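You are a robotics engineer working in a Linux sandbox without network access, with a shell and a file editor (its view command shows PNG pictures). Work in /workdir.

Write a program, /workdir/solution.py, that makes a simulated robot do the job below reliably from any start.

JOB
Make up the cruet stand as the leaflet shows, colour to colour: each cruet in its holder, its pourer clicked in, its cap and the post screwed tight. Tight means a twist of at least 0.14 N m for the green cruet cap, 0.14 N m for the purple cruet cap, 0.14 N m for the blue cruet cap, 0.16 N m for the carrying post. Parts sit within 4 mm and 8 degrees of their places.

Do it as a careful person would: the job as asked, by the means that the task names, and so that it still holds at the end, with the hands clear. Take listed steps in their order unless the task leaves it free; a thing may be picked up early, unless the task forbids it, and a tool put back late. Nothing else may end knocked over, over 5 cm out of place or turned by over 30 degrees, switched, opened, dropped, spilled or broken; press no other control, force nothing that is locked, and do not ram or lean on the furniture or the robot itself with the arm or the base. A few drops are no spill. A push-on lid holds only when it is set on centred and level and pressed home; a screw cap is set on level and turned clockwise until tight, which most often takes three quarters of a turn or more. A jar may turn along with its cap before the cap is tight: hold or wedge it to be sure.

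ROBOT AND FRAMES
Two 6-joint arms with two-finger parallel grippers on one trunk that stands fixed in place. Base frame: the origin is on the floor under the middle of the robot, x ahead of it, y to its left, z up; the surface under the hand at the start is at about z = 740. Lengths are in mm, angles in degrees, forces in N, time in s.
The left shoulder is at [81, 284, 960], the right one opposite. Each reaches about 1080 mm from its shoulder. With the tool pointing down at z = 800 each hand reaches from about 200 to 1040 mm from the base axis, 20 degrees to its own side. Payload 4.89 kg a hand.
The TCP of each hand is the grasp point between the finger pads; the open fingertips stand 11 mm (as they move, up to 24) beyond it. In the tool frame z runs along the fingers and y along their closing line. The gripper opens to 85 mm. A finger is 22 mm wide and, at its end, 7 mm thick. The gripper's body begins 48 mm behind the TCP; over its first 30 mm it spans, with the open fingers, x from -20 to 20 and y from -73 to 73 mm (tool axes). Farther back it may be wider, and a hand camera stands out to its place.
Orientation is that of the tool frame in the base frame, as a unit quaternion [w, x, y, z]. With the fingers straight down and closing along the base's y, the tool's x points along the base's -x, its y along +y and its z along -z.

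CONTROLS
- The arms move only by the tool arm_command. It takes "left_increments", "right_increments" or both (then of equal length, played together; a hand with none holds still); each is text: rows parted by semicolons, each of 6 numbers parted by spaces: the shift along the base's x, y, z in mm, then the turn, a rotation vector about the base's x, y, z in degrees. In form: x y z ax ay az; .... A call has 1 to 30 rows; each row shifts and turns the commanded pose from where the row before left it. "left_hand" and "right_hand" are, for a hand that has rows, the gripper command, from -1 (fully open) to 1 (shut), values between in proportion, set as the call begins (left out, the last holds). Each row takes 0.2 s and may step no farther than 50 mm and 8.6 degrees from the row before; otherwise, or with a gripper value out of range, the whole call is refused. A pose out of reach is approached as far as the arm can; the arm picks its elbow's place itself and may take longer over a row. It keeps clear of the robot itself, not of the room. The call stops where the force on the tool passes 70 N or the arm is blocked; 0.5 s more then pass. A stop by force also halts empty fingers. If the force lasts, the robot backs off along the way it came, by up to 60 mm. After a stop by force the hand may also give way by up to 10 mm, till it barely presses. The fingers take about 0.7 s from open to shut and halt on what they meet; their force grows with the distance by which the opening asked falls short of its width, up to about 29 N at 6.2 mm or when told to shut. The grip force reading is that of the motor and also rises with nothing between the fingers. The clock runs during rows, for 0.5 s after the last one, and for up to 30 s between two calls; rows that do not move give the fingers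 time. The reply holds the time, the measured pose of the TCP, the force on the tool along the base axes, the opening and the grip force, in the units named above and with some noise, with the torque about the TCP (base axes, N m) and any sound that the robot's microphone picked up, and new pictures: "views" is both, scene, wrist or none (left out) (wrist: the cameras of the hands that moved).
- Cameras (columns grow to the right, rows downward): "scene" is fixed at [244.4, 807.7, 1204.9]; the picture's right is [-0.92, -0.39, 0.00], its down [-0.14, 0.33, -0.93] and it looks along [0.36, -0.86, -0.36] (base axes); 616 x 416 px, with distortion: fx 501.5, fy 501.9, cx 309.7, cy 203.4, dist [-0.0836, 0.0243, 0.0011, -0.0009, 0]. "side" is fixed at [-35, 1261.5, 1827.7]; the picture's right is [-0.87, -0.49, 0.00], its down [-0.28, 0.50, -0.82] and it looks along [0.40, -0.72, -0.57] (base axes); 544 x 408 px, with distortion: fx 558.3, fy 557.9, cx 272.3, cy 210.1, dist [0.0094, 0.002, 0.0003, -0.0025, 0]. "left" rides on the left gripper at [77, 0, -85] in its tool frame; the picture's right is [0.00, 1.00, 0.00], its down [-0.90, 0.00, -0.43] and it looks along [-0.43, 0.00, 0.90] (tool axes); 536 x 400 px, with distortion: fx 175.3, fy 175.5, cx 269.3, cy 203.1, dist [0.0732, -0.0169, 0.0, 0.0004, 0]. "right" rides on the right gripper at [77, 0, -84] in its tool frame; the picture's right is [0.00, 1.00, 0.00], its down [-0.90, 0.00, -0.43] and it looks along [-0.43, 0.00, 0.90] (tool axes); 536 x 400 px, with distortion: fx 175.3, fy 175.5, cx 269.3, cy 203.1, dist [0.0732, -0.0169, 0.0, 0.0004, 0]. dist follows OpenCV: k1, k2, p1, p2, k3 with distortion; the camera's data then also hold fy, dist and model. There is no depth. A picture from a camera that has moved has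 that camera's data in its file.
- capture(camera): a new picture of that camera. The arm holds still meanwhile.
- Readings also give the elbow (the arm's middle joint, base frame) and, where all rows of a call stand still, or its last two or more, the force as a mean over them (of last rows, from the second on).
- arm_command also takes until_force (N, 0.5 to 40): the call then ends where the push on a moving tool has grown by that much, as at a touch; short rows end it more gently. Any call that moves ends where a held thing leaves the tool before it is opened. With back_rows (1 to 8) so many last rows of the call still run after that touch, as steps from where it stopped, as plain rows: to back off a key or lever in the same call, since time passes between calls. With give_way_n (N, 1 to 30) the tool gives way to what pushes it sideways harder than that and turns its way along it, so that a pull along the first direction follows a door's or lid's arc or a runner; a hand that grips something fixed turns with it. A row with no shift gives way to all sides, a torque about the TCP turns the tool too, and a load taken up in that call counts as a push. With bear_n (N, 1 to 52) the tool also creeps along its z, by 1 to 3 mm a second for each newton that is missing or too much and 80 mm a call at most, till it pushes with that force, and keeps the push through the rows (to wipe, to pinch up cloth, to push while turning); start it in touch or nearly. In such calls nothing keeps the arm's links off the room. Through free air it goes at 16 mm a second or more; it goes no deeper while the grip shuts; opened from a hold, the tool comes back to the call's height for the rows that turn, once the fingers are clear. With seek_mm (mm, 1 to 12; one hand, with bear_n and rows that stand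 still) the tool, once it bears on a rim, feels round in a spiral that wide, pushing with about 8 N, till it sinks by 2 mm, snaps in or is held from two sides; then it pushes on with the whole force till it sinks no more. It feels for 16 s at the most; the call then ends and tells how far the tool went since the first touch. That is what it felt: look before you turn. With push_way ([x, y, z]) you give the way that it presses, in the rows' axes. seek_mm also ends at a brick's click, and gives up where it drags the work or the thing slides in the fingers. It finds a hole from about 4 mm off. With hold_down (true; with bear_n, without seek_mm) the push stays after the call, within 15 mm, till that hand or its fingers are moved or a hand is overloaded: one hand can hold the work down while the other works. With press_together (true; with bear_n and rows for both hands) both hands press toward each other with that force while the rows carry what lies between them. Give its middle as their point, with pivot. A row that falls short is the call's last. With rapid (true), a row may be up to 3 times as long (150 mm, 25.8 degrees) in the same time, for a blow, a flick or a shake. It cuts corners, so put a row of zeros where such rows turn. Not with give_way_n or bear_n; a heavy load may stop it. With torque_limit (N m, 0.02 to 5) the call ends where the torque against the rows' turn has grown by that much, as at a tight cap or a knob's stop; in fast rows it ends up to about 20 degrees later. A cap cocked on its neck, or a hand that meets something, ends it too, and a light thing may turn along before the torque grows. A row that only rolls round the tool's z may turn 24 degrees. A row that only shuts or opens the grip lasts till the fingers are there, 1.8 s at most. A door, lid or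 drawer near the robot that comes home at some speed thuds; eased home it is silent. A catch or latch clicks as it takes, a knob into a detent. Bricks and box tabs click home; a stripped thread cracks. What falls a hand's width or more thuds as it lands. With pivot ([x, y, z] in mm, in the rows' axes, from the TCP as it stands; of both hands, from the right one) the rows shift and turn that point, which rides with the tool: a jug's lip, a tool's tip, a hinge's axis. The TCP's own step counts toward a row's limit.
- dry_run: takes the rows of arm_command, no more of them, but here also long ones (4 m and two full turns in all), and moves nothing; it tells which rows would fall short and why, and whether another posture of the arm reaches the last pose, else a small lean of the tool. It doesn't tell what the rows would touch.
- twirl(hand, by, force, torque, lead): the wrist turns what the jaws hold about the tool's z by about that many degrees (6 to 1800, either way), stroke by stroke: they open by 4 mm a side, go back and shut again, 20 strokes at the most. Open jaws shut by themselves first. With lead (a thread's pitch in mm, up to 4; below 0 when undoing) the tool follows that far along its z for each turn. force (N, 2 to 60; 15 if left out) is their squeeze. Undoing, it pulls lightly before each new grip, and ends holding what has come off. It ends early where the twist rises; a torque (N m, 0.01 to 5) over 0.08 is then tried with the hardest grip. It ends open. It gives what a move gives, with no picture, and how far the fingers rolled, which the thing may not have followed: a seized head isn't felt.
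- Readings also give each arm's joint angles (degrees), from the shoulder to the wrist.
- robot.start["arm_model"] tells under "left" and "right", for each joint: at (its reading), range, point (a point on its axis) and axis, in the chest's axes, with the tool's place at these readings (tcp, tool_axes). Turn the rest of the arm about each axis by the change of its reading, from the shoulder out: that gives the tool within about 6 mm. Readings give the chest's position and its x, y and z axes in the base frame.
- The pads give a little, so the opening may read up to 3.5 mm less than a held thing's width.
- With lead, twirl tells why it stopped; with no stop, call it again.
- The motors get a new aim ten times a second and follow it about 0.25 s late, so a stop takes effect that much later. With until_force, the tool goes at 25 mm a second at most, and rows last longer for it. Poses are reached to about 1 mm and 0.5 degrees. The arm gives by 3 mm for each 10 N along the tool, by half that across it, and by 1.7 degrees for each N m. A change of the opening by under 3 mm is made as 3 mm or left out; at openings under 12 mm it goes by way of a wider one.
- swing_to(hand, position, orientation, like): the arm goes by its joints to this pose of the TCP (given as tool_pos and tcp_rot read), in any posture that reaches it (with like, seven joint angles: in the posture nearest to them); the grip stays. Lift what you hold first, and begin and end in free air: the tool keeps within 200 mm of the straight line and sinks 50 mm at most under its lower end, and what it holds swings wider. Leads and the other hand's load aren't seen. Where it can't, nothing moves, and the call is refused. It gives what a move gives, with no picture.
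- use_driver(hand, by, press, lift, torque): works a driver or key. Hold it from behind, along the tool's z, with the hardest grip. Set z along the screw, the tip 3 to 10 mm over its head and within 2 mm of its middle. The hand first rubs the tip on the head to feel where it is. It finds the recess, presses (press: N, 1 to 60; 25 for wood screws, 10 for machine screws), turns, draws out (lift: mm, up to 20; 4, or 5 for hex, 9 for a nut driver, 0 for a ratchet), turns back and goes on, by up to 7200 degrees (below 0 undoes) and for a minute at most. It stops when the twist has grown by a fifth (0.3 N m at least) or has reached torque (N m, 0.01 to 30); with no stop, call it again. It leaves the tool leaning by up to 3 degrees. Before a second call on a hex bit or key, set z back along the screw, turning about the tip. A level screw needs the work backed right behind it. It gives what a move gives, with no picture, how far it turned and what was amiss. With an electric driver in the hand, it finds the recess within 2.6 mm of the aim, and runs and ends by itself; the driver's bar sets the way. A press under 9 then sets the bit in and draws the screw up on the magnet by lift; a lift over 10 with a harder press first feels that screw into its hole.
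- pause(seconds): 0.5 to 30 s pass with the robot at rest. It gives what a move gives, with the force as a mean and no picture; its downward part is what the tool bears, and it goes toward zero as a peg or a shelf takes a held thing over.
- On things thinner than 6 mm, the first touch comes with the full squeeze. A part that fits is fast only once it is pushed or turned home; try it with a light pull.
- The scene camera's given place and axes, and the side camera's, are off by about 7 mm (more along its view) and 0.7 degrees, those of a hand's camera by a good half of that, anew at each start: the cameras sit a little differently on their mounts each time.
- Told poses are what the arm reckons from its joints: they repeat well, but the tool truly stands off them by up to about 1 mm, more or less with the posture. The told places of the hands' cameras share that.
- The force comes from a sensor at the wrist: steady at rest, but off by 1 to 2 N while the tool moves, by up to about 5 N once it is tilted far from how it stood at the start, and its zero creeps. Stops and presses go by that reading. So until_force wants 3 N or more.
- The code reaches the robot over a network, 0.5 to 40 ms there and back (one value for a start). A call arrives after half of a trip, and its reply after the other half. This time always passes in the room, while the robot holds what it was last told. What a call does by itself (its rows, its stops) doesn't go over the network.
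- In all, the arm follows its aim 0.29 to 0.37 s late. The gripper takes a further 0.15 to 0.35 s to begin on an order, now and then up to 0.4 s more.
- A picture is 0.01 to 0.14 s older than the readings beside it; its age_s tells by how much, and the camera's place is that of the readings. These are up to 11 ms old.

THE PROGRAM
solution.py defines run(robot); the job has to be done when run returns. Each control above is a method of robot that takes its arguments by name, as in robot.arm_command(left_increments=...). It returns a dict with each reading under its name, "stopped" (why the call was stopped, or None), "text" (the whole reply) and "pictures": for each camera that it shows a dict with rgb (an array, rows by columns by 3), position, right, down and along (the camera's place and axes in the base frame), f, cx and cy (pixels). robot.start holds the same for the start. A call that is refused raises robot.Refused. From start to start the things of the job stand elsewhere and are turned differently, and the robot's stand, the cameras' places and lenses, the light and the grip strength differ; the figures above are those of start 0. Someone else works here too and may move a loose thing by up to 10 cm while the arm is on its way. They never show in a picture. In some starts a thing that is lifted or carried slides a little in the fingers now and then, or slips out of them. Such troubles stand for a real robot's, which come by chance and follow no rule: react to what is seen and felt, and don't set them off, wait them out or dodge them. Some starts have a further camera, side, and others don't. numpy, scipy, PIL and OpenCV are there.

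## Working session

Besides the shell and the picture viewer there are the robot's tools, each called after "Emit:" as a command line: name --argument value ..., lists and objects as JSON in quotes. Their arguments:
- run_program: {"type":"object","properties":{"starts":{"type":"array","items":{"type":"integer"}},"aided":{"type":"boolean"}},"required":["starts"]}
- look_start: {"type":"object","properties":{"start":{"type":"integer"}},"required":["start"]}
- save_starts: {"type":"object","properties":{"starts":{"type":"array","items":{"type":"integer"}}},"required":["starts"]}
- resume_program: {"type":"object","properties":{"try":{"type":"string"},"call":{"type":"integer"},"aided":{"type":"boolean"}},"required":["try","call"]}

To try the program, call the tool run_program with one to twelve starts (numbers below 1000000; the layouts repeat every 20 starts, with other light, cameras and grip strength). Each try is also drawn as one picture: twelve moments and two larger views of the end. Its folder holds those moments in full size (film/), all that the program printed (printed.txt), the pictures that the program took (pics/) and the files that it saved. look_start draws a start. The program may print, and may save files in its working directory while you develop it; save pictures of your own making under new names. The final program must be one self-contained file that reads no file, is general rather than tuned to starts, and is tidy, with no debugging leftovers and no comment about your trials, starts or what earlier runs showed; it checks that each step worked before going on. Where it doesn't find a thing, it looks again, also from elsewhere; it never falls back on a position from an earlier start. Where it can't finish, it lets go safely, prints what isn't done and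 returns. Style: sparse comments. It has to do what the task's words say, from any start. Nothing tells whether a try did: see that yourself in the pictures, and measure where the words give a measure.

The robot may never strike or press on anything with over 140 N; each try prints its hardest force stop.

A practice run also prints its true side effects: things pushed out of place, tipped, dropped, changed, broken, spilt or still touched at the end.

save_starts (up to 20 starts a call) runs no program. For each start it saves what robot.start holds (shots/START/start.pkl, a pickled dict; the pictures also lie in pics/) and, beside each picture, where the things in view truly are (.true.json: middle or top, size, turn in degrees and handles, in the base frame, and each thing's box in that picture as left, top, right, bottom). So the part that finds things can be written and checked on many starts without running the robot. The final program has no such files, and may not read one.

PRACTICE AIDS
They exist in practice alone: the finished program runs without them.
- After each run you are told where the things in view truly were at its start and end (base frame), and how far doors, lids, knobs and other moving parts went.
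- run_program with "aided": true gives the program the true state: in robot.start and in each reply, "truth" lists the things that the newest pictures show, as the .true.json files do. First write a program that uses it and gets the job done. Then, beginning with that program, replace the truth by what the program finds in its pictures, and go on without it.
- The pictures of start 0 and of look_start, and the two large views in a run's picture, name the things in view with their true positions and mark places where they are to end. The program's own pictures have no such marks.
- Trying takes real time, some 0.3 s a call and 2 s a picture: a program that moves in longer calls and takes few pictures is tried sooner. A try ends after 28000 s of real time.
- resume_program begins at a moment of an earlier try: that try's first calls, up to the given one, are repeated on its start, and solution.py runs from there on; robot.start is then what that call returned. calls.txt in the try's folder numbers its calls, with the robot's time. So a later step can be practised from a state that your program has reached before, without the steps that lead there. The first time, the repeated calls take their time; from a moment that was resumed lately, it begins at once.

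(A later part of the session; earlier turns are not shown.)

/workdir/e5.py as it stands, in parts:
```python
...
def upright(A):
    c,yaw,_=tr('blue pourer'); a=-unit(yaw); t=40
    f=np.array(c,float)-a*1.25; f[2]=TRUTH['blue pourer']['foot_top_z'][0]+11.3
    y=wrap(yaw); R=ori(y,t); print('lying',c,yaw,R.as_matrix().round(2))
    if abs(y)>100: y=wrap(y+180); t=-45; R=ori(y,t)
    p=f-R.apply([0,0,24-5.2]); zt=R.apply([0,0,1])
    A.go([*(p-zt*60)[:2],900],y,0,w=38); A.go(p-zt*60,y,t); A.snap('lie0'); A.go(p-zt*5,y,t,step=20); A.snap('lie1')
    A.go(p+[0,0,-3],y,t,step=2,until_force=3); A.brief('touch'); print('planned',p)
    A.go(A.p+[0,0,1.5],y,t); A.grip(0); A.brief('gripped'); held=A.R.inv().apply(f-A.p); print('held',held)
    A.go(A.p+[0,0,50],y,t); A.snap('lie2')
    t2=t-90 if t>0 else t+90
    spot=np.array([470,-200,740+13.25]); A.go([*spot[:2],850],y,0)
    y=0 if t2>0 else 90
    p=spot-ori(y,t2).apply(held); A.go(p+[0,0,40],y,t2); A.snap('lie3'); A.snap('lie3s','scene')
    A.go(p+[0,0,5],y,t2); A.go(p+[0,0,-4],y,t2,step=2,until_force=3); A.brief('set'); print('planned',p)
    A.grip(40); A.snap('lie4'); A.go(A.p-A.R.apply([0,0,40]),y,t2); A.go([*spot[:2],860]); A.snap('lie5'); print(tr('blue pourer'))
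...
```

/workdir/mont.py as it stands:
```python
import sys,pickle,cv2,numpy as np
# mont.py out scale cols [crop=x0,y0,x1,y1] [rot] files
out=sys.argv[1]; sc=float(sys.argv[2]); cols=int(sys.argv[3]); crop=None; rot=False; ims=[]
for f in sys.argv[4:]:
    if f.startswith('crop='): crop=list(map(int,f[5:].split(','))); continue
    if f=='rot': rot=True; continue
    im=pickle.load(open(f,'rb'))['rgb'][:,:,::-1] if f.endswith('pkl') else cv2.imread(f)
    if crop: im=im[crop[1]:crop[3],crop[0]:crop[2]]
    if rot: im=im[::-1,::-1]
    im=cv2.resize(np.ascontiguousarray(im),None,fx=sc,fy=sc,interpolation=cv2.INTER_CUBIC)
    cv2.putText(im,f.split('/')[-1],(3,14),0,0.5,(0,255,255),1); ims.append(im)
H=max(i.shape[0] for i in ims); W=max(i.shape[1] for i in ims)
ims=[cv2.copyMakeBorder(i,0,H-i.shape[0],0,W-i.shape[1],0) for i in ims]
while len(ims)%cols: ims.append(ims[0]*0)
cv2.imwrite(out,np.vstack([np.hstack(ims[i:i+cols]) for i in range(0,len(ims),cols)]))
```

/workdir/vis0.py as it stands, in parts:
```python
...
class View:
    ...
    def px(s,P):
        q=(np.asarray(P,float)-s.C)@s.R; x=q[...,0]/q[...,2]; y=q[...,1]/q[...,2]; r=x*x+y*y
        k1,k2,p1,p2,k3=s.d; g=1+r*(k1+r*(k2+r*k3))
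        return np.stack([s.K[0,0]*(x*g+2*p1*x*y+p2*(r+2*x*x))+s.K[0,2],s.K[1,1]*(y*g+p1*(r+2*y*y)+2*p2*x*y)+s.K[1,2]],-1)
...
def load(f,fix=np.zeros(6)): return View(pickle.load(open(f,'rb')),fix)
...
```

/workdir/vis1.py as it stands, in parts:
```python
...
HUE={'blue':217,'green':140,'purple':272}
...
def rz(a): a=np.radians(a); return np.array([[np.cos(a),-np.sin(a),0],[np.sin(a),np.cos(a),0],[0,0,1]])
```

Emit:
run_program --starts '[41,42,43,44,45,46,47,48,49,50,51,52]' --aided true

```text
start 41: the program ran to its end; ended at 76 s after 72 calls; force stops 0; side effects: none; picture: runs/009_start41/film.png
truly, at the start (base frame, mm): cruet stand middle [619.0, -10.0, 758.0], turned -90.0 degrees; light soy cruet middle [606.0, 230.0, 800.0], turned -108.0 degrees; dark soy cruet middle [636.0, 325.0, 800.0], turned -108.0 degrees; vinegar cruet middle [701.0, 200.0, 800.0], turned -108.0 degrees; green pourer middle [605.0, -197.0, 758.0], turned 90.0 degrees; green cruet cap middle [700.0, -265.0, 764.0], turned 90.0 degrees; purple pourer middle [605.0, -265.0, 758.0], turned 90.0 degrees; purple cruet cap middle [700.0, -333.0, 764.0], turned 90.0 degrees; blue pourer middle [563.0, -286.0, 755.0], turned -70.0 degrees; blue cruet cap middle [700.0, -197.0, 764.0], turned 90.0 degrees; carrying post middle [738.0, 298.0, 839.0], turned 72.0 degrees; cream tray middle [669.0, 263.0, 752.0], turned -108.0 degrees; orange tray middle [655.0, -265.0, 747.0], turned -90.0 degrees
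truly, at the end (base frame, mm): cruet stand middle [619.0, -10.0, 758.0], turned -90.0 degrees; light soy cruet middle [606.0, 230.0, 800.0], turned -108.0 degrees; dark soy cruet middle [636.0, 325.0, 800.0], turned -108.0 degrees; vinegar cruet middle [701.0, 200.0, 800.0], turned -108.0 degrees; green pourer middle [605.0, -197.0, 758.0], turned 90.0 degrees; green cruet cap middle [700.0, -265.0, 764.0], turned 90.0 degrees; purple pourer middle [605.0, -265.0, 758.0], turned 90.0 degrees; purple cruet cap middle [700.0, -333.0, 764.0], turned 90.0 degrees; blue pourer middle [563.0, -286.0, 755.0], turned -70.0 degrees; blue cruet cap middle [700.0, -197.0, 764.0], turned 90.0 degrees; carrying post middle [738.0, 298.0, 839.0], turned 72.0 degrees; orange tray middle [655.0, -265.0, 747.0], turned -90.0 degrees; cream tray middle [669.0, 263.0, 752.0], turned -108.0 degrees

start 42: the program ran to its end; ended at 78 s after 72 calls; force stops 0; side effects: none; picture: runs/009_start42/film.png
truly, at the start (base frame, mm): cruet stand middle [606.0, -52.0, 758.0], turned 84.0 degrees; light soy cruet middle [605.0, 135.0, 800.0], turned -90.0 degrees; dark soy cruet middle [605.0, 235.0, 800.0], turned -90.0 degrees; vinegar cruet middle [705.0, 135.0, 800.0], turned -90.0 degrees; green pourer middle [610.0, -243.0, 758.0], turned 94.0 degrees; green cruet cap middle [709.0, -305.0, 764.0], turned 94.0 degrees; purple pourer middle [615.0, -311.0, 758.0], turned 94.0 degrees; purple cruet cap middle [714.0, -372.0, 764.0], turned 94.0 degrees; blue pourer middle [578.0, -347.0, 755.0], turned -56.0 degrees; blue cruet cap middle [705.0, -237.0, 764.0], turned 94.0 degrees; carrying post middle [710.0, 240.0, 839.0], turned 90.0 degrees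; orange tray middle [664.0, -307.0, 747.0], turned -86.0 degrees; cream tray middle [655.0, 185.0, 752.0], turned -90.0 degrees
truly, at the end (base frame, mm): cruet stand middle [606.0, -52.0, 758.0], turned 84.0 degrees; light soy cruet middle [605.0, 135.0, 800.0], turned -90.0 degrees; dark soy cruet middle [605.0, 235.0, 800.0], turned -90.0 degrees; vinegar cruet middle [705.0, 135.0, 800.0], turned -90.0 degrees; green pourer middle [610.0, -243.0, 758.0], turned 94.0 degrees; green cruet cap middle [709.0, -305.0, 764.0], turned 94.0 degrees; purple pourer middle [615.0, -311.0, 758.0], turned 94.0 degrees; purple cruet cap middle [714.0, -372.0, 764.0], turned 94.0 degrees; blue pourer middle [578.0, -347.0, 755.0], turned -56.0 degrees; blue cruet cap middle [705.0, -237.0, 764.0], turned 94.0 degrees; carrying post middle [710.0, 240.0, 839.0], turned 90.0 degrees; orange tray middle [664.0, -307.0, 747.0], turned -86.0 degrees; cream tray middle [655.0, 185.0, 752.0], turned -90.0 degrees

start 43: the program ran to its end; ended at 78 s after 74 calls; force stops 0; side effects: none; picture: runs/009_start43/film.png
truly, at the start (base frame, mm): cruet stand middle [602.0, -11.0, 758.0], turned -99.0 degrees; light soy cruet middle [557.0, 188.0, 800.0], turned -87.0 degrees; dark soy cruet middle [553.0, 288.0, 800.0], turned -87.0 degrees; vinegar cruet middle [657.0, 193.0, 800.0], turned -87.0 degrees; green pourer middle [559.0, -188.0, 758.0], turned 87.0 degrees; green cruet cap middle [650.0, -261.0, 764.0], turned 87.0 degrees; purple pourer middle [555.0, -256.0, 758.0], turned 87.0 degrees; purple cruet cap middle [646.0, -329.0, 764.0], turned 87.0 degrees; blue pourer middle [541.0, -349.0, 755.0], turned -30.0 degrees; blue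 cruet cap middle [654.0, -194.0, 764.0], turned 87.0 degrees; carrying post middle [657.0, 298.0, 839.0], turned 93.0 degrees; cream tray middle [605.0, 240.0, 752.0], turned -87.0 degrees; orange tray middle [605.0, -259.0, 747.0], turned -93.0 degrees
truly, at the end (base frame, mm): cruet stand middle [602.0, -11.0, 758.0], turned -99.0 degrees; light soy cruet middle [557.0, 188.0, 800.0], turned -87.0 degrees; dark soy cruet middle [553.0, 288.0, 800.0], turned -87.0 degrees; vinegar cruet middle [657.0, 193.0, 800.0], turned -87.0 degrees; green pourer middle [559.0, -188.0, 758.0], turned 87.0 degrees; green cruet cap middle [650.0, -261.0, 764.0], turned 87.0 degrees; purple pourer middle [555.0, -256.0, 758.0], turned 87.0 degrees; purple cruet cap middle [646.0, -329.0, 764.0], turned 87.0 degrees; blue pourer middle [541.0, -349.0, 755.0], turned -30.0 degrees; blue cruet cap middle [654.0, -194.0, 764.0], turned 87.0 degrees; carrying post middle [657.0, 298.0, 839.0], turned 93.0 degrees; orange tray middle [605.0, -259.0, 747.0], turned -93.0 degrees; cream tray middle [605.0, 240.0, 752.0], turned -87.0 degrees
  off by [-0.6 -1.2  0.9]
  off by [-0.3  2.  -0.3]

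start 44: the program ran to its end; ended at 83 s after 75 calls; force stops 0; side effects: none; picture: runs/009_start44/film.png
truly, at the start (base frame, mm): cruet stand middle [783.0, -14.0, 758.0], turned -101.0 degrees; light soy cruet middle [720.0, 186.0, 800.0], turned -91.0 degrees; dark soy cruet middle [723.0, 286.0, 800.0], turned -91.0 degrees; vinegar cruet middle [820.0, 184.0, 800.0], turned -91.0 degrees; green pourer middle [717.0, -189.0, 758.0], turned 88.0 degrees; green cruet cap middle [810.0, -260.0, 764.0], turned 88.0 degrees; purple pourer middle [715.0, -257.0, 758.0], turned 88.0 degrees; purple cruet cap middle [808.0, -328.0, 764.0], turned 88.0 degrees; blue pourer middle [501.0, -296.0, 751.0], turned 158.0 degrees; blue cruet cap middle [812.0, -192.0, 764.0], turned 88.0 degrees; carrying post middle [828.0, 288.0, 839.0], turned 89.0 degrees; orange tray middle [765.0, -259.0, 747.0], turned -92.0 degrees
truly, at the end (base frame, mm): cruet stand middle [783.0, -14.0, 758.0], turned -101.0 degrees; light soy cruet middle [720.0, 186.0, 800.0], turned -91.0 degrees; dark soy cruet middle [723.0, 286.0, 800.0], turned -91.0 degrees; vinegar cruet middle [820.0, 184.0, 800.0], turned -91.0 degrees; green pourer middle [717.0, -189.0, 758.0], turned 88.0 degrees; green cruet cap middle [810.0, -260.0, 764.0], turned 88.0 degrees; purple pourer middle [715.0, -257.0, 758.0], turned 88.0 degrees; purple cruet cap middle [808.0, -328.0, 764.0], turned 88.0 degrees; blue pourer middle [501.0, -296.0, 751.0], turned 158.0 degrees; blue cruet cap middle [812.0, -192.0, 764.0], turned 88.0 degrees; carrying post middle [828.0, 288.0, 839.0], turned 89.0 degrees; orange tray middle [765.0, -259.0, 747.0], turned -92.0 degrees
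  off by [-0.4 -1.7  0.1]
  off by [0.7 1.8 0.2]
  off by [0.5 1.3 1.1]

start 45: the program ran to its end; ended at 77 s after 72 calls; force stops 0; side effects: none; picture: runs/009_start45/film.png
truly, at the start (base frame, mm): cruet stand middle [732.0, -33.0, 758.0], turned -91.0 degrees; light soy cruet middle [734.0, 211.0, 800.0], turned -96.0 degrees; dark soy cruet middle [743.0, 310.0, 800.0], turned -96.0 degrees; vinegar cruet middle [833.0, 201.0, 800.0], turned -96.0 degrees; green pourer middle [705.0, -197.0, 758.0], turned 90.0 degrees; green cruet cap middle [800.0, -265.0, 764.0], turned 90.0 degrees; purple pourer middle [705.0, -265.0, 758.0], turned 90.0 degrees; purple cruet cap middle [800.0, -333.0, 764.0], turned 90.0 degrees; blue pourer middle [697.0, -342.0, 755.0], turned 119.0 degrees; blue cruet cap middle [800.0, -197.0, 764.0], turned 90.0 degrees; carrying post middle [848.0, 305.0, 839.0], turned 84.0 degrees; cream tray middle [788.0, 256.0, 752.0], turned -96.0 degrees; orange tray middle [755.0, -265.0, 747.0], turned -90.0 degrees
truly, at the end (base frame, mm): cruet stand middle [732.0, -33.0, 758.0], turned -91.0 degrees; light soy cruet middle [734.0, 211.0, 800.0], turned -96.0 degrees; dark soy cruet middle [743.0, 310.0, 800.0], turned -96.0 degrees; vinegar cruet middle [833.0, 201.0, 800.0], turned -96.0 degrees; green pourer middle [705.0, -197.0, 758.0], turned 90.0 degrees; green cruet cap middle [800.0, -265.0, 764.0], turned 90.0 degrees; purple pourer middle [705.0, -265.0, 758.0], turned 90.0 degrees; purple cruet cap middle [800.0, -333.0, 764.0], turned 90.0 degrees; blue pourer middle [697.0, -342.0, 755.0], turned 119.0 degrees; blue cruet cap middle [800.0, -197.0, 764.0], turned 90.0 degrees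; carrying post middle [848.0, 305.0, 839.0], turned 84.0 degrees; orange tray middle [755.0, -265.0, 747.0], turned -90.0 degrees

start 46: the program ran to its end; ended at 78 s after 72 calls; force stops 0; side effects: none; picture: runs/009_start46/film.png
truly, at the start (base frame, mm): cruet stand middle [651.0, 19.0, 758.0], turned -91.0 degrees; light soy cruet middle [551.0, 254.0, 800.0], turned -94.0 degrees; dark soy cruet middle [559.0, 354.0, 800.0], turned -94.0 degrees; vinegar cruet middle [651.0, 246.0, 800.0], turned -94.0 degrees; green pourer middle [574.0, -153.0, 758.0], turned 93.0 degrees; green cruet cap middle [672.0, -217.0, 764.0], turned 93.0 degrees; purple pourer middle [577.0, -221.0, 758.0], turned 93.0 degrees; purple cruet cap middle [676.0, -285.0, 764.0], turned 93.0 degrees; blue pourer middle [548.0, -304.0, 755.0], turned 52.0 degrees; blue cruet cap middle [669.0, -149.0, 764.0], turned 93.0 degrees; carrying post middle [664.0, 350.0, 839.0], turned 86.0 degrees; orange tray middle [627.0, -219.0, 747.0], turned -87.0 degrees; cream tray middle [605.0, 300.0, 752.0], turned -94.0 degrees; leaflet middle [872.0, 75.0, 873.0], turned -90.0 degrees
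truly, at the end (base frame, mm): cruet stand middle [651.0, 19.0, 758.0], turned -91.0 degrees; light soy cruet middle [551.0, 254.0, 800.0], turned -94.0 degrees; dark soy cruet middle [559.0, 354.0, 800.0], turned -94.0 degrees; vinegar cruet middle [651.0, 246.0, 800.0], turned -94.0 degrees; green pourer middle [574.0, -153.0, 758.0], turned 93.0 degrees; green cruet cap middle [672.0, -217.0, 764.0], turned 93.0 degrees; purple pourer middle [577.0, -221.0, 758.0], turned 93.0 degrees; purple cruet cap middle [676.0, -285.0, 764.0], turned 93.0 degrees; blue pourer middle [548.0, -304.0, 755.0], turned 52.0 degrees; blue cruet cap middle [669.0, -149.0, 764.0], turned 93.0 degrees; carrying post middle [664.0, 350.0, 839.0], turned 86.0 degrees; cream tray middle [605.0, 300.0, 752.0], turned -94.0 degrees; orange tray middle [627.0, -219.0, 747.0], turned -87.0 degrees

start 47: the program ran to its end; ended at 77 s after 73 calls; force stops 0; side effects: none; picture: runs/009_start47/film.png
truly, at the start (base frame, mm): cruet stand middle [599.0, -62.0, 758.0], turned -89.0 degrees; light soy cruet middle [557.0, 143.0, 800.0], turned -89.0 degrees; dark soy cruet middle [556.0, 243.0, 800.0], turned -89.0 degrees; vinegar cruet middle [657.0, 144.0, 800.0], turned -89.0 degrees; green pourer middle [571.0, -233.0, 758.0], turned 85.0 degrees; green cruet cap middle [660.0, -308.0, 764.0], turned 85.0 degrees; purple pourer middle [566.0, -301.0, 758.0], turned 85.0 degrees; purple cruet cap middle [655.0, -376.0, 764.0], turned 85.0 degrees; blue pourer middle [465.0, -434.0, 751.0], turned -23.0 degrees; blue cruet cap middle [666.0, -241.0, 764.0], turned 85.0 degrees; carrying post middle [660.0, 249.0, 839.0], turned 91.0 degrees; cream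 tray middle [606.0, 193.0, 752.0], turned -89.0 degrees; orange tray middle [615.0, -305.0, 747.0], turned -95.0 degrees
truly, at the end (base frame, mm): cruet stand middle [599.0, -62.0, 758.0], turned -89.0 degrees; light soy cruet middle [557.0, 143.0, 800.0], turned -89.0 degrees; dark soy cruet middle [556.0, 243.0, 800.0], turned -89.0 degrees; vinegar cruet middle [657.0, 144.0, 800.0], turned -89.0 degrees; green pourer middle [571.0, -233.0, 758.0], turned 85.0 degrees; green cruet cap middle [660.0, -308.0, 764.0], turned 85.0 degrees; purple pourer middle [566.0, -301.0, 758.0], turned 85.0 degrees; purple cruet cap middle [655.0, -376.0, 764.0], turned 85.0 degrees; blue pourer middle [465.0, -434.0, 751.0], turned -23.0 degrees; blue cruet cap middle [666.0, -241.0, 764.0], turned 85.0 degrees; carrying post middle [660.0, 249.0, 839.0], turned 91.0 degrees; orange tray middle [615.0, -305.0, 747.0], turned -95.0 degrees; cream tray middle [606.0, 193.0, 752.0], turned -89.0 degrees
  off by [ 0.  -1.6 -0.1]

start 48: the program ran to its end; ended at 83 s after 73 calls; force stops 0; side effects: none; picture: runs/009_start48/film.png
truly, at the start (base frame, mm): cruet stand middle [741.0, -61.0, 758.0], turned -102.0 degrees; light soy cruet middle [663.0, 149.0, 800.0], turned -95.0 degrees; dark soy cruet middle [671.0, 248.0, 800.0], turned -95.0 degrees; vinegar cruet middle [763.0, 141.0, 800.0], turned -95.0 degrees; green pourer middle [655.0, -247.0, 758.0], turned 90.0 degrees; green cruet cap middle [750.0, -315.0, 764.0], turned 90.0 degrees; purple pourer middle [655.0, -315.0, 758.0], turned 90.0 degrees; purple cruet cap middle [750.0, -383.0, 764.0], turned 90.0 degrees; blue pourer middle [668.0, -447.0, 751.0], turned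 -23.0 degrees; blue cruet cap middle [750.0, -247.0, 764.0], turned 90.0 degrees; carrying post middle [776.0, 245.0, 839.0], turned 85.0 degrees; cream tray middle [717.0, 194.0, 752.0], turned -95.0 degrees; orange tray middle [705.0, -315.0, 747.0], turned -90.0 degrees
truly, at the end (base frame, mm): cruet stand middle [741.0, -61.0, 758.0], turned -102.0 degrees; light soy cruet middle [663.0, 149.0, 800.0], turned -95.0 degrees; dark soy cruet middle [671.0, 248.0, 800.0], turned -95.0 degrees; vinegar cruet middle [763.0, 141.0, 800.0], turned -95.0 degrees; green pourer middle [655.0, -247.0, 758.0], turned 90.0 degrees; green cruet cap middle [750.0, -315.0, 764.0], turned 90.0 degrees; purple pourer middle [655.0, -315.0, 758.0], turned 90.0 degrees; purple cruet cap middle [750.0, -383.0, 764.0], turned 90.0 degrees; blue pourer middle [668.0, -447.0, 751.0], turned -23.0 degrees; blue cruet cap middle [750.0, -247.0, 764.0], turned 90.0 degrees; carrying post middle [776.0, 245.0, 839.0], turned 85.0 degrees; orange tray middle [705.0, -315.0, 747.0], turned -90.0 degrees; cream tray middle [717.0, 194.0, 752.0], turned -95.0 degrees
  off by [ 0.2  1.7 -0.4]

start 49: the program ran to its end; ended at 77 s after 73 calls; force stops 0; side effects: none; picture: runs/009_start49/film.png
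truly, at the start (base frame, mm): cruet stand middle [642.0, -114.0, 758.0], turned -4.0 degrees; light soy cruet middle [672.0, 77.0, 800.0], turned -90.0 degrees; dark soy cruet middle [672.0, 177.0, 800.0], turned -90.0 degrees; vinegar cruet middle [772.0, 77.0, 800.0], turned -90.0 degrees; green pourer middle [655.0, -297.0, 758.0], turned 90.0 degrees; green cruet cap middle [750.0, -365.0, 764.0], turned 90.0 degrees; purple pourer middle [655.0, -365.0, 758.0], turned 90.0 degrees; purple cruet cap middle [750.0, -433.0, 764.0], turned 90.0 degrees; blue pourer middle [620.0, -447.0, 755.0], turned 126.0 degrees; blue cruet cap middle [750.0, -297.0, 764.0], turned 90.0 degrees; carrying post middle [777.0, 182.0, 839.0], turned 90.0 degrees; orange tray middle [705.0, -365.0, 747.0], turned -90.0 degrees; cream tray middle [722.0, 127.0, 752.0], turned -90.0 degrees
truly, at the end (base frame, mm): cruet stand middle [642.0, -114.0, 758.0], turned -4.0 degrees; light soy cruet middle [672.0, 77.0, 800.0], turned -90.0 degrees; dark soy cruet middle [672.0, 177.0, 800.0], turned -90.0 degrees; vinegar cruet middle [772.0, 77.0, 800.0], turned -90.0 degrees; green pourer middle [655.0, -297.0, 758.0], turned 90.0 degrees; green cruet cap middle [750.0, -365.0, 764.0], turned 90.0 degrees; purple pourer middle [655.0, -365.0, 758.0], turned 90.0 degrees; purple cruet cap middle [750.0, -433.0, 764.0], turned 90.0 degrees; blue pourer middle [620.0, -447.0, 755.0], turned 126.0 degrees; blue cruet cap middle [750.0, -297.0, 764.0], turned 90.0 degrees; carrying post middle [777.0, 182.0, 839.0], turned 90.0 degrees; orange tray middle [705.0, -365.0, 747.0], turned -90.0 degrees
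  off by [ 1.3 -1.1  0.5]

start 50: the program ran to its end; ended at 80 s after 73 calls; force stops 0; side effects: none; picture: runs/009_start50/film.png
truly, at the start (base frame, mm): cruet stand middle [702.0, -57.0, 758.0], turned -98.0 degrees; light soy cruet middle [655.0, 135.0, 800.0], turned -90.0 degrees; dark soy cruet middle [655.0, 235.0, 800.0], turned -90.0 degrees; vinegar cruet middle [755.0, 135.0, 800.0], turned -90.0 degrees; green pourer middle [668.0, -243.0, 758.0], turned 87.0 degrees; green cruet cap middle [759.0, -316.0, 764.0], turned 87.0 degrees; purple pourer middle [664.0, -310.0, 758.0], turned 87.0 degrees; purple cruet cap middle [755.0, -384.0, 764.0], turned 87.0 degrees; blue pourer middle [658.0, -392.0, 755.0], turned -170.0 degrees; blue cruet cap middle [763.0, -248.0, 764.0], turned 87.0 degrees; carrying post middle [760.0, 240.0, 839.0], turned 90.0 degrees; orange tray middle [714.0, -313.0, 747.0], turned -93.0 degrees; cream tray middle [705.0, 185.0, 752.0], turned -90.0 degrees
truly, at the end (base frame, mm): cruet stand middle [702.0, -57.0, 758.0], turned -98.0 degrees; light soy cruet middle [655.0, 135.0, 800.0], turned -90.0 degrees; dark soy cruet middle [655.0, 235.0, 800.0], turned -90.0 degrees; vinegar cruet middle [755.0, 135.0, 800.0], turned -90.0 degrees; green pourer middle [668.0, -243.0, 758.0], turned 87.0 degrees; green cruet cap middle [759.0, -316.0, 764.0], turned 87.0 degrees; purple pourer middle [664.0, -310.0, 758.0], turned 87.0 degrees; purple cruet cap middle [755.0, -384.0, 764.0], turned 87.0 degrees; blue pourer middle [658.0, -392.0, 755.0], turned -170.0 degrees; blue cruet cap middle [763.0, -248.0, 764.0], turned 87.0 degrees; carrying post middle [760.0, 240.0, 839.0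], turned 90.0 degrees; orange tray middle [714.0, -313.0, 747.0], turned -93.0 degrees; cream tray middle [705.0, 185.0, 752.0], turned -90.0 degrees
  off by [ 0.2 -1.6  0.2]

start 51: the program ran to its end; ended at 77 s after 72 calls; force stops 0; side effects: none; picture: runs/009_start51/film.png
truly, at the start (base frame, mm): cruet stand middle [679.0, -80.0, 758.0], turned -88.0 degrees; light soy cruet middle [614.0, 135.0, 800.0], turned -91.0 degrees; dark soy cruet middle [615.0, 235.0, 800.0], turned -91.0 degrees; vinegar cruet middle [714.0, 134.0, 800.0], turned -91.0 degrees; green pourer middle [605.0, -247.0, 758.0], turned 90.0 degrees; green cruet cap middle [700.0, -315.0, 764.0], turned 90.0 degrees; purple pourer middle [605.0, -315.0, 758.0], turned 90.0 degrees; purple cruet cap middle [700.0, -383.0, 764.0], turned 90.0 degrees; blue pourer middle [500.0, -362.0, 751.0], turned -47.0 degrees; blue cruet cap middle [700.0, -247.0, 764.0], turned 90.0 degrees; carrying post middle [720.0, 239.0, 839.0], turned 89.0 degrees; orange tray middle [655.0, -315.0, 747.0], turned -90.0 degrees; cream tray middle [664.0, 185.0, 752.0], turned -91.0 degrees
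truly, at the end (base frame, mm): cruet stand middle [679.0, -80.0, 758.0], turned -88.0 degrees; light soy cruet middle [614.0, 135.0, 800.0], turned -91.0 degrees; dark soy cruet middle [615.0, 235.0, 800.0], turned -91.0 degrees; vinegar cruet middle [714.0, 134.0, 800.0], turned -91.0 degrees; green pourer middle [605.0, -247.0, 758.0], turned 90.0 degrees; green cruet cap middle [700.0, -315.0, 764.0], turned 90.0 degrees; purple pourer middle [605.0, -315.0, 758.0], turned 90.0 degrees; purple cruet cap middle [700.0, -383.0, 764.0], turned 90.0 degrees; blue pourer middle [500.0, -362.0, 751.0], turned -47.0 degrees; blue cruet cap middle [700.0, -247.0, 764.0], turned 90.0 degrees; carrying post middle [720.0, 239.0, 839.0], turned 89.0 degrees; orange tray middle [655.0, -315.0, 747.0], turned -90.0 degrees; cream tray middle [664.0, 185.0, 752.0], turned -91.0 degrees

start 52: the program ran to its end; ended at 77 s after 73 calls; force stops 0; side effects: none; picture: runs/009_start52/film.png
truly, at the start (base frame, mm): cruet stand middle [631.0, -10.0, 758.0], turned -95.0 degrees; light soy cruet middle [554.0, 189.0, 800.0], turned -89.0 degrees; dark soy cruet middle [551.0, 289.0, 800.0], turned -89.0 degrees; vinegar cruet middle [654.0, 192.0, 800.0], turned -89.0 degrees; green pourer middle [570.0, -204.0, 758.0], turned 80.0 degrees; green cruet cap middle [652.0, -288.0, 764.0], turned 80.0 degrees; purple pourer middle [559.0, -271.0, 758.0], turned 80.0 degrees; purple cruet cap middle [640.0, -355.0, 764.0], turned 80.0 degrees; blue pourer middle [466.0, -378.0, 751.0], turned -84.0 degrees; blue cruet cap middle [664.0, -221.0, 764.0], turned 80.0 degrees; carrying post middle [656.0, 297.0, 839.0], turned 91.0 degrees; cream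 tray middle [602.0, 240.0, 752.0], turned -89.0 degrees; orange tray middle [608.0, -280.0, 747.0], turned -100.0 degrees; leaflet middle [860.0, 44.0, 873.0], turned -90.0 degrees
truly, at the end (base frame, mm): cruet stand middle [631.0, -10.0, 758.0], turned -95.0 degrees; light soy cruet middle [554.0, 189.0, 800.0], turned -89.0 degrees; dark soy cruet middle [551.0, 289.0, 800.0], turned -89.0 degrees; vinegar cruet middle [654.0, 192.0, 800.0], turned -89.0 degrees; green pourer middle [570.0, -204.0, 758.0], turned 80.0 degrees; green cruet cap middle [652.0, -288.0, 764.0], turned 80.0 degrees; purple pourer middle [559.0, -271.0, 758.0], turned 80.0 degrees; purple cruet cap middle [640.0, -355.0, 764.0], turned 80.0 degrees; blue pourer middle [466.0, -378.0, 751.0], turned -84.0 degrees; blue cruet cap middle [664.0, -221.0, 764.0], turned 80.0 degrees; carrying post middle [656.0, 297.0, 839.0], turned 91.0 degrees; orange tray middle [608.0, -280.0, 747.0], turned -100.0 degrees; cream tray middle [602.0, 240.0, 752.0], turned -89.0 degrees
  off by [-0.2 -1.9 -0.8]
```

```bash
cd /workdir; python mont.py v/a.png 0.8 4 rot $(for s in 41 42 43 44 45 46 47 48 49 50 51 52; do echo runs/009_start$s/$([ $((s%2)) = 0 ] && echo l || echo r)_over.pkl; done); python mont.py v/b.png 0.8 4 rot runs/009_start42/l_{side,cal0,cal1,cal3,vinegarcruet0,darksoycruet1,carryingpost0}.pkl runs/009_start42/r_{side,cal2,bluepourer0,bluepourer1,greencruetcap1}.pkl
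```

```text
(no output)
```

View /workdir/v/a.png

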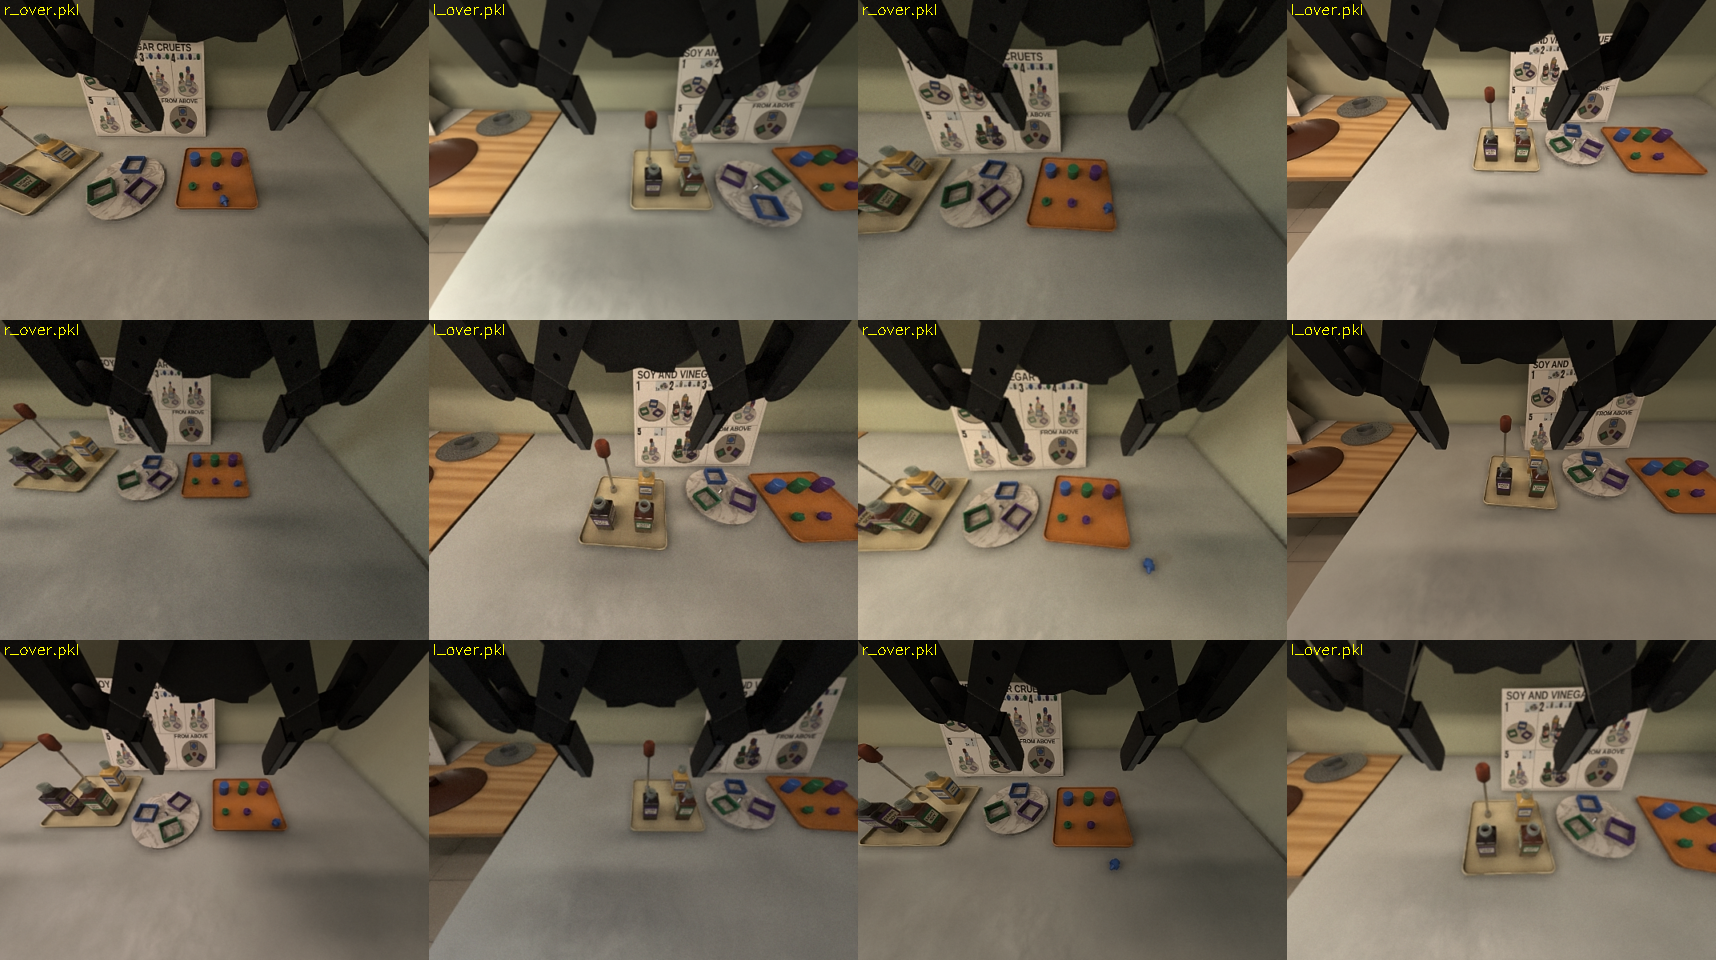

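View /workdir/v/b.png

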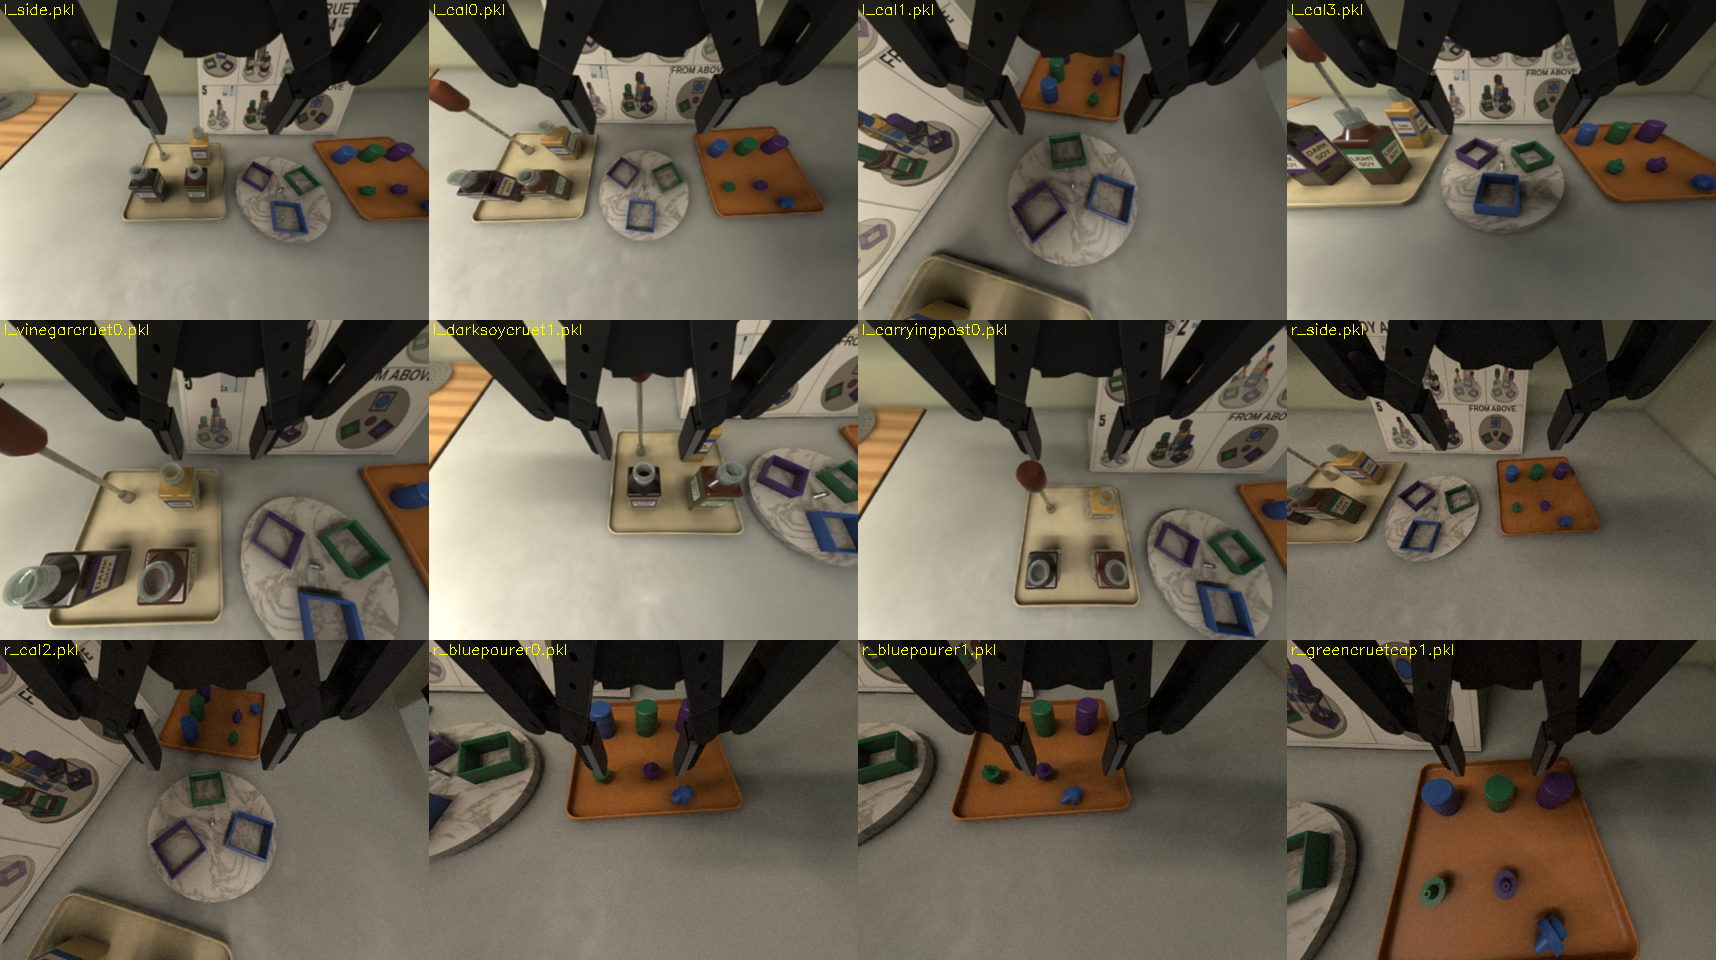

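```bash
cd /workdir; cat > col.py <<'E'
from vis1 import *
import glob
np.set_printoptions(precision=2,suppress=True,linewidth=170)
out={}
for s in range(41,53):
    D='runs/009_start%d/'%s; g={}
    for h in 'lr':
        im=pickle.load(open(D+h+'_over.pkl','rb'))['rgb'][20:150,130:400].reshape(-1,3); g[h]=np.median(im,0)
    print(s,g)
    def samp(f,name,off,tag,r=2):
        v=load(D+f+'.pkl'); T={t['name']:t for t in v.p['truth']}
        if name not in T: return
        t=T[name]; yaw=(t['yaw']+45)%90-45
        P=np.r_[t['centre'][:2],t['foot_top_z'][0]]+rz(yaw)@off; u,w=np.round(v.px(P)).astype(int)
        if not(r<u<530 and r<w<395): return
        c=np.median(v.rgb[w-r:w+r+1,u-r:u+r+1].reshape(-1,3),0)/g[f[0]]
        out.setdefault(tag,[]).append(cv2.cvtColor(c.astype(np.float32)[None,None],cv2.COLOR_RGB2HSV)[0,0])
    for n in('vinegar cruet','light soy cruet','dark soy cruet'):
        for k in '01':
            f='l_'+n.replace(' ','')+k
            samp(f,n,[-17,16,84],n+' top',1); samp(f,n,[-22,0,16],n+' low',1); samp(f,n,[-22,0,52],'label',1)
    for k in '01':
        samp('l_carryingpost'+k,'carrying post',[0,0,175],'knob'); samp('l_carryingpost'+k,'cream tray',[0,0,4],'cream');samp('l_carryingpost'+k,'cream tray',[-90,0,4],'cream')
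        samp('r_greencruetcap'+k,'orange tray',[0,0,4],'orange');samp('r_bluepourer'+k,'orange tray',[0,50,4],'orange')
        for c in HUE: samp('r_greencruetcap'+k,c+' cruet cap',[0,0,36],c); samp('r_purplepourer'+k,c+' pourer',[0,0,13],c+'p')
    for f in('l_cal0','l_cal1','r_cal0','r_cal3'): samp(f,'cruet stand',[0,20,16],'disc'); samp(f,'cruet stand',[-130,0,0],'table')
for k,a in out.items():
    a=np.array(a); a[:,0]=(a[:,0]+40)%360-40; print('%-22s'%k,len(a),'h',np.percentile(a[:,0],[0,10,50,90,100]).round(),'s',np.percentile(a[:,1],[0,10,50,90,100]),'v',np.percentile(a[:,2],[0,10,50,90,100]))
E
python col.py
```

```text
41 {'l': array([131., 118.,  97.]), 'r': array([125., 114.,  98.])}
42 {'l': array([143., 138., 124.]), 'r': array([119., 113., 100.])}
43 {'l': array([131., 112.,  95.]), 'r': array([115., 106.,  92.])}
44 {'l': array([163., 152., 136.]), 'r': array([141., 134., 121.])}
45 {'l': array([120., 115., 102.]), 'r': array([114., 108.,  97.])}
46 {'l': array([142., 131., 115.]), 'r': array([104.,  93.,  81.])}
47 {'l': array([169., 157., 135.]), 'r': array([153., 139., 118.])}
48 {'l': array([125., 114.,  99.]), 'r': array([109., 112., 101.])}
49 {'l': array([142., 131., 118.]), 'r': array([142., 131., 118.])}
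50 {'l': array([112., 108., 100.]), 'r': array([133., 122., 108.])}
51 {'l': array([137., 125., 109.]), 'r': array([111., 103.,  90.])}
52 {'l': array([148., 139., 124.]), 'r': array([159., 148., 128.])}
vinegar cruet top      24 h [35. 36. 37. 38. 38.] s [0.44 0.47 0.58 0.63 0.65] v [0.76 0.86 0.98 1.07 1.15]
vinegar cruet low      24 h [-35.  22.  37.  43. 303.] s [0.01 0.04 0.28 0.36 0.37] v [0.66 0.68 0.98 1.11 1.18]
label                  72 h [-35.  -6.  41. 272. 313.] s [0.03 0.06 0.11 0.21 0.32] v [0.48 0.57 0.74 0.89 0.95]
light soy cruet top    24 h [11. 14. 19. 22. 24.] s [0.27 0.31 0.6  0.8  0.86] v [0.22 0.27 0.34 0.46 0.55]
light soy cruet low    24 h [35. 36. 41. 72. 80.] s [0.13 0.18 0.26 0.29 0.3 ] v [0.54 0.65 0.71 0.84 0.92]
dark soy cruet top     24 h [  1.   5.  19.  32. 302.] s [0.04 0.11 0.35 0.63 0.83] v [0.11 0.16 0.21 0.43 0.59]
dark soy cruet low     24 h [-25.   5.  35.  40.  45.] s [0.08 0.13 0.25 0.29 0.3 ] v [0.57 0.67 0.74 0.84 0.96]
knob                   24 h [11. 13. 15. 16. 17.] s [0.59 0.62 0.67 0.71 0.75] v [0.31 0.36 0.41 0.48 0.52]
cream                  48 h [36. 38. 39. 42. 42.] s [0.2  0.21 0.23 0.25 0.26] v [1.06 1.15 1.23 1.36 1.41]
orange                 48 h [-27.  25.  26. 123. 243.] s [0.01 0.06 0.64 0.69 0.71] v [0.06 0.18 1.08 1.25 1.38]
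blue                   24 h [220. 220. 220. 221. 222.] s [0.66 0.66 0.67 0.68 0.69] v [0.83 0.94 1.07 1.17 1.28]
bluep                  22 h [220. 220. 222. 224. 225.] s [0.51 0.53 0.66 0.72 0.72] v [0.54 0.66 0.89 1.18 1.22]
green                  24 h [141. 144. 145. 147. 148.] s [0.58 0.59 0.62 0.63 0.64] v [0.46 0.49 0.58 0.66 0.72]
greenp                 24 h [132. 136. 143. 148. 149.] s [0.56 0.57 0.6  0.64 0.66] v [0.3  0.35 0.5  0.63 0.7 ]
purple                 24 h [264. 264. 267. 269. 272.] s [0.5  0.54 0.56 0.59 0.61] v [0.35 0.41 0.51 0.59 0.63]
purplep                24 h [263. 264. 266. 271. 271.] s [0.53 0.57 0.6  0.63 0.65] v [0.46 0.48 0.64 0.7  0.84]
disc                   48 h [-19.  19.  24.  36.  82.] s [0.04 0.06 0.1  0.11 0.13] v [0.52 0.7  0.91 1.11 1.21]
table                  48 h [  7.  22. 170. 230. 319.] s [0.   0.01 0.02 0.03 0.05] v [0.83 1.   1.1  1.26 1.32]
```

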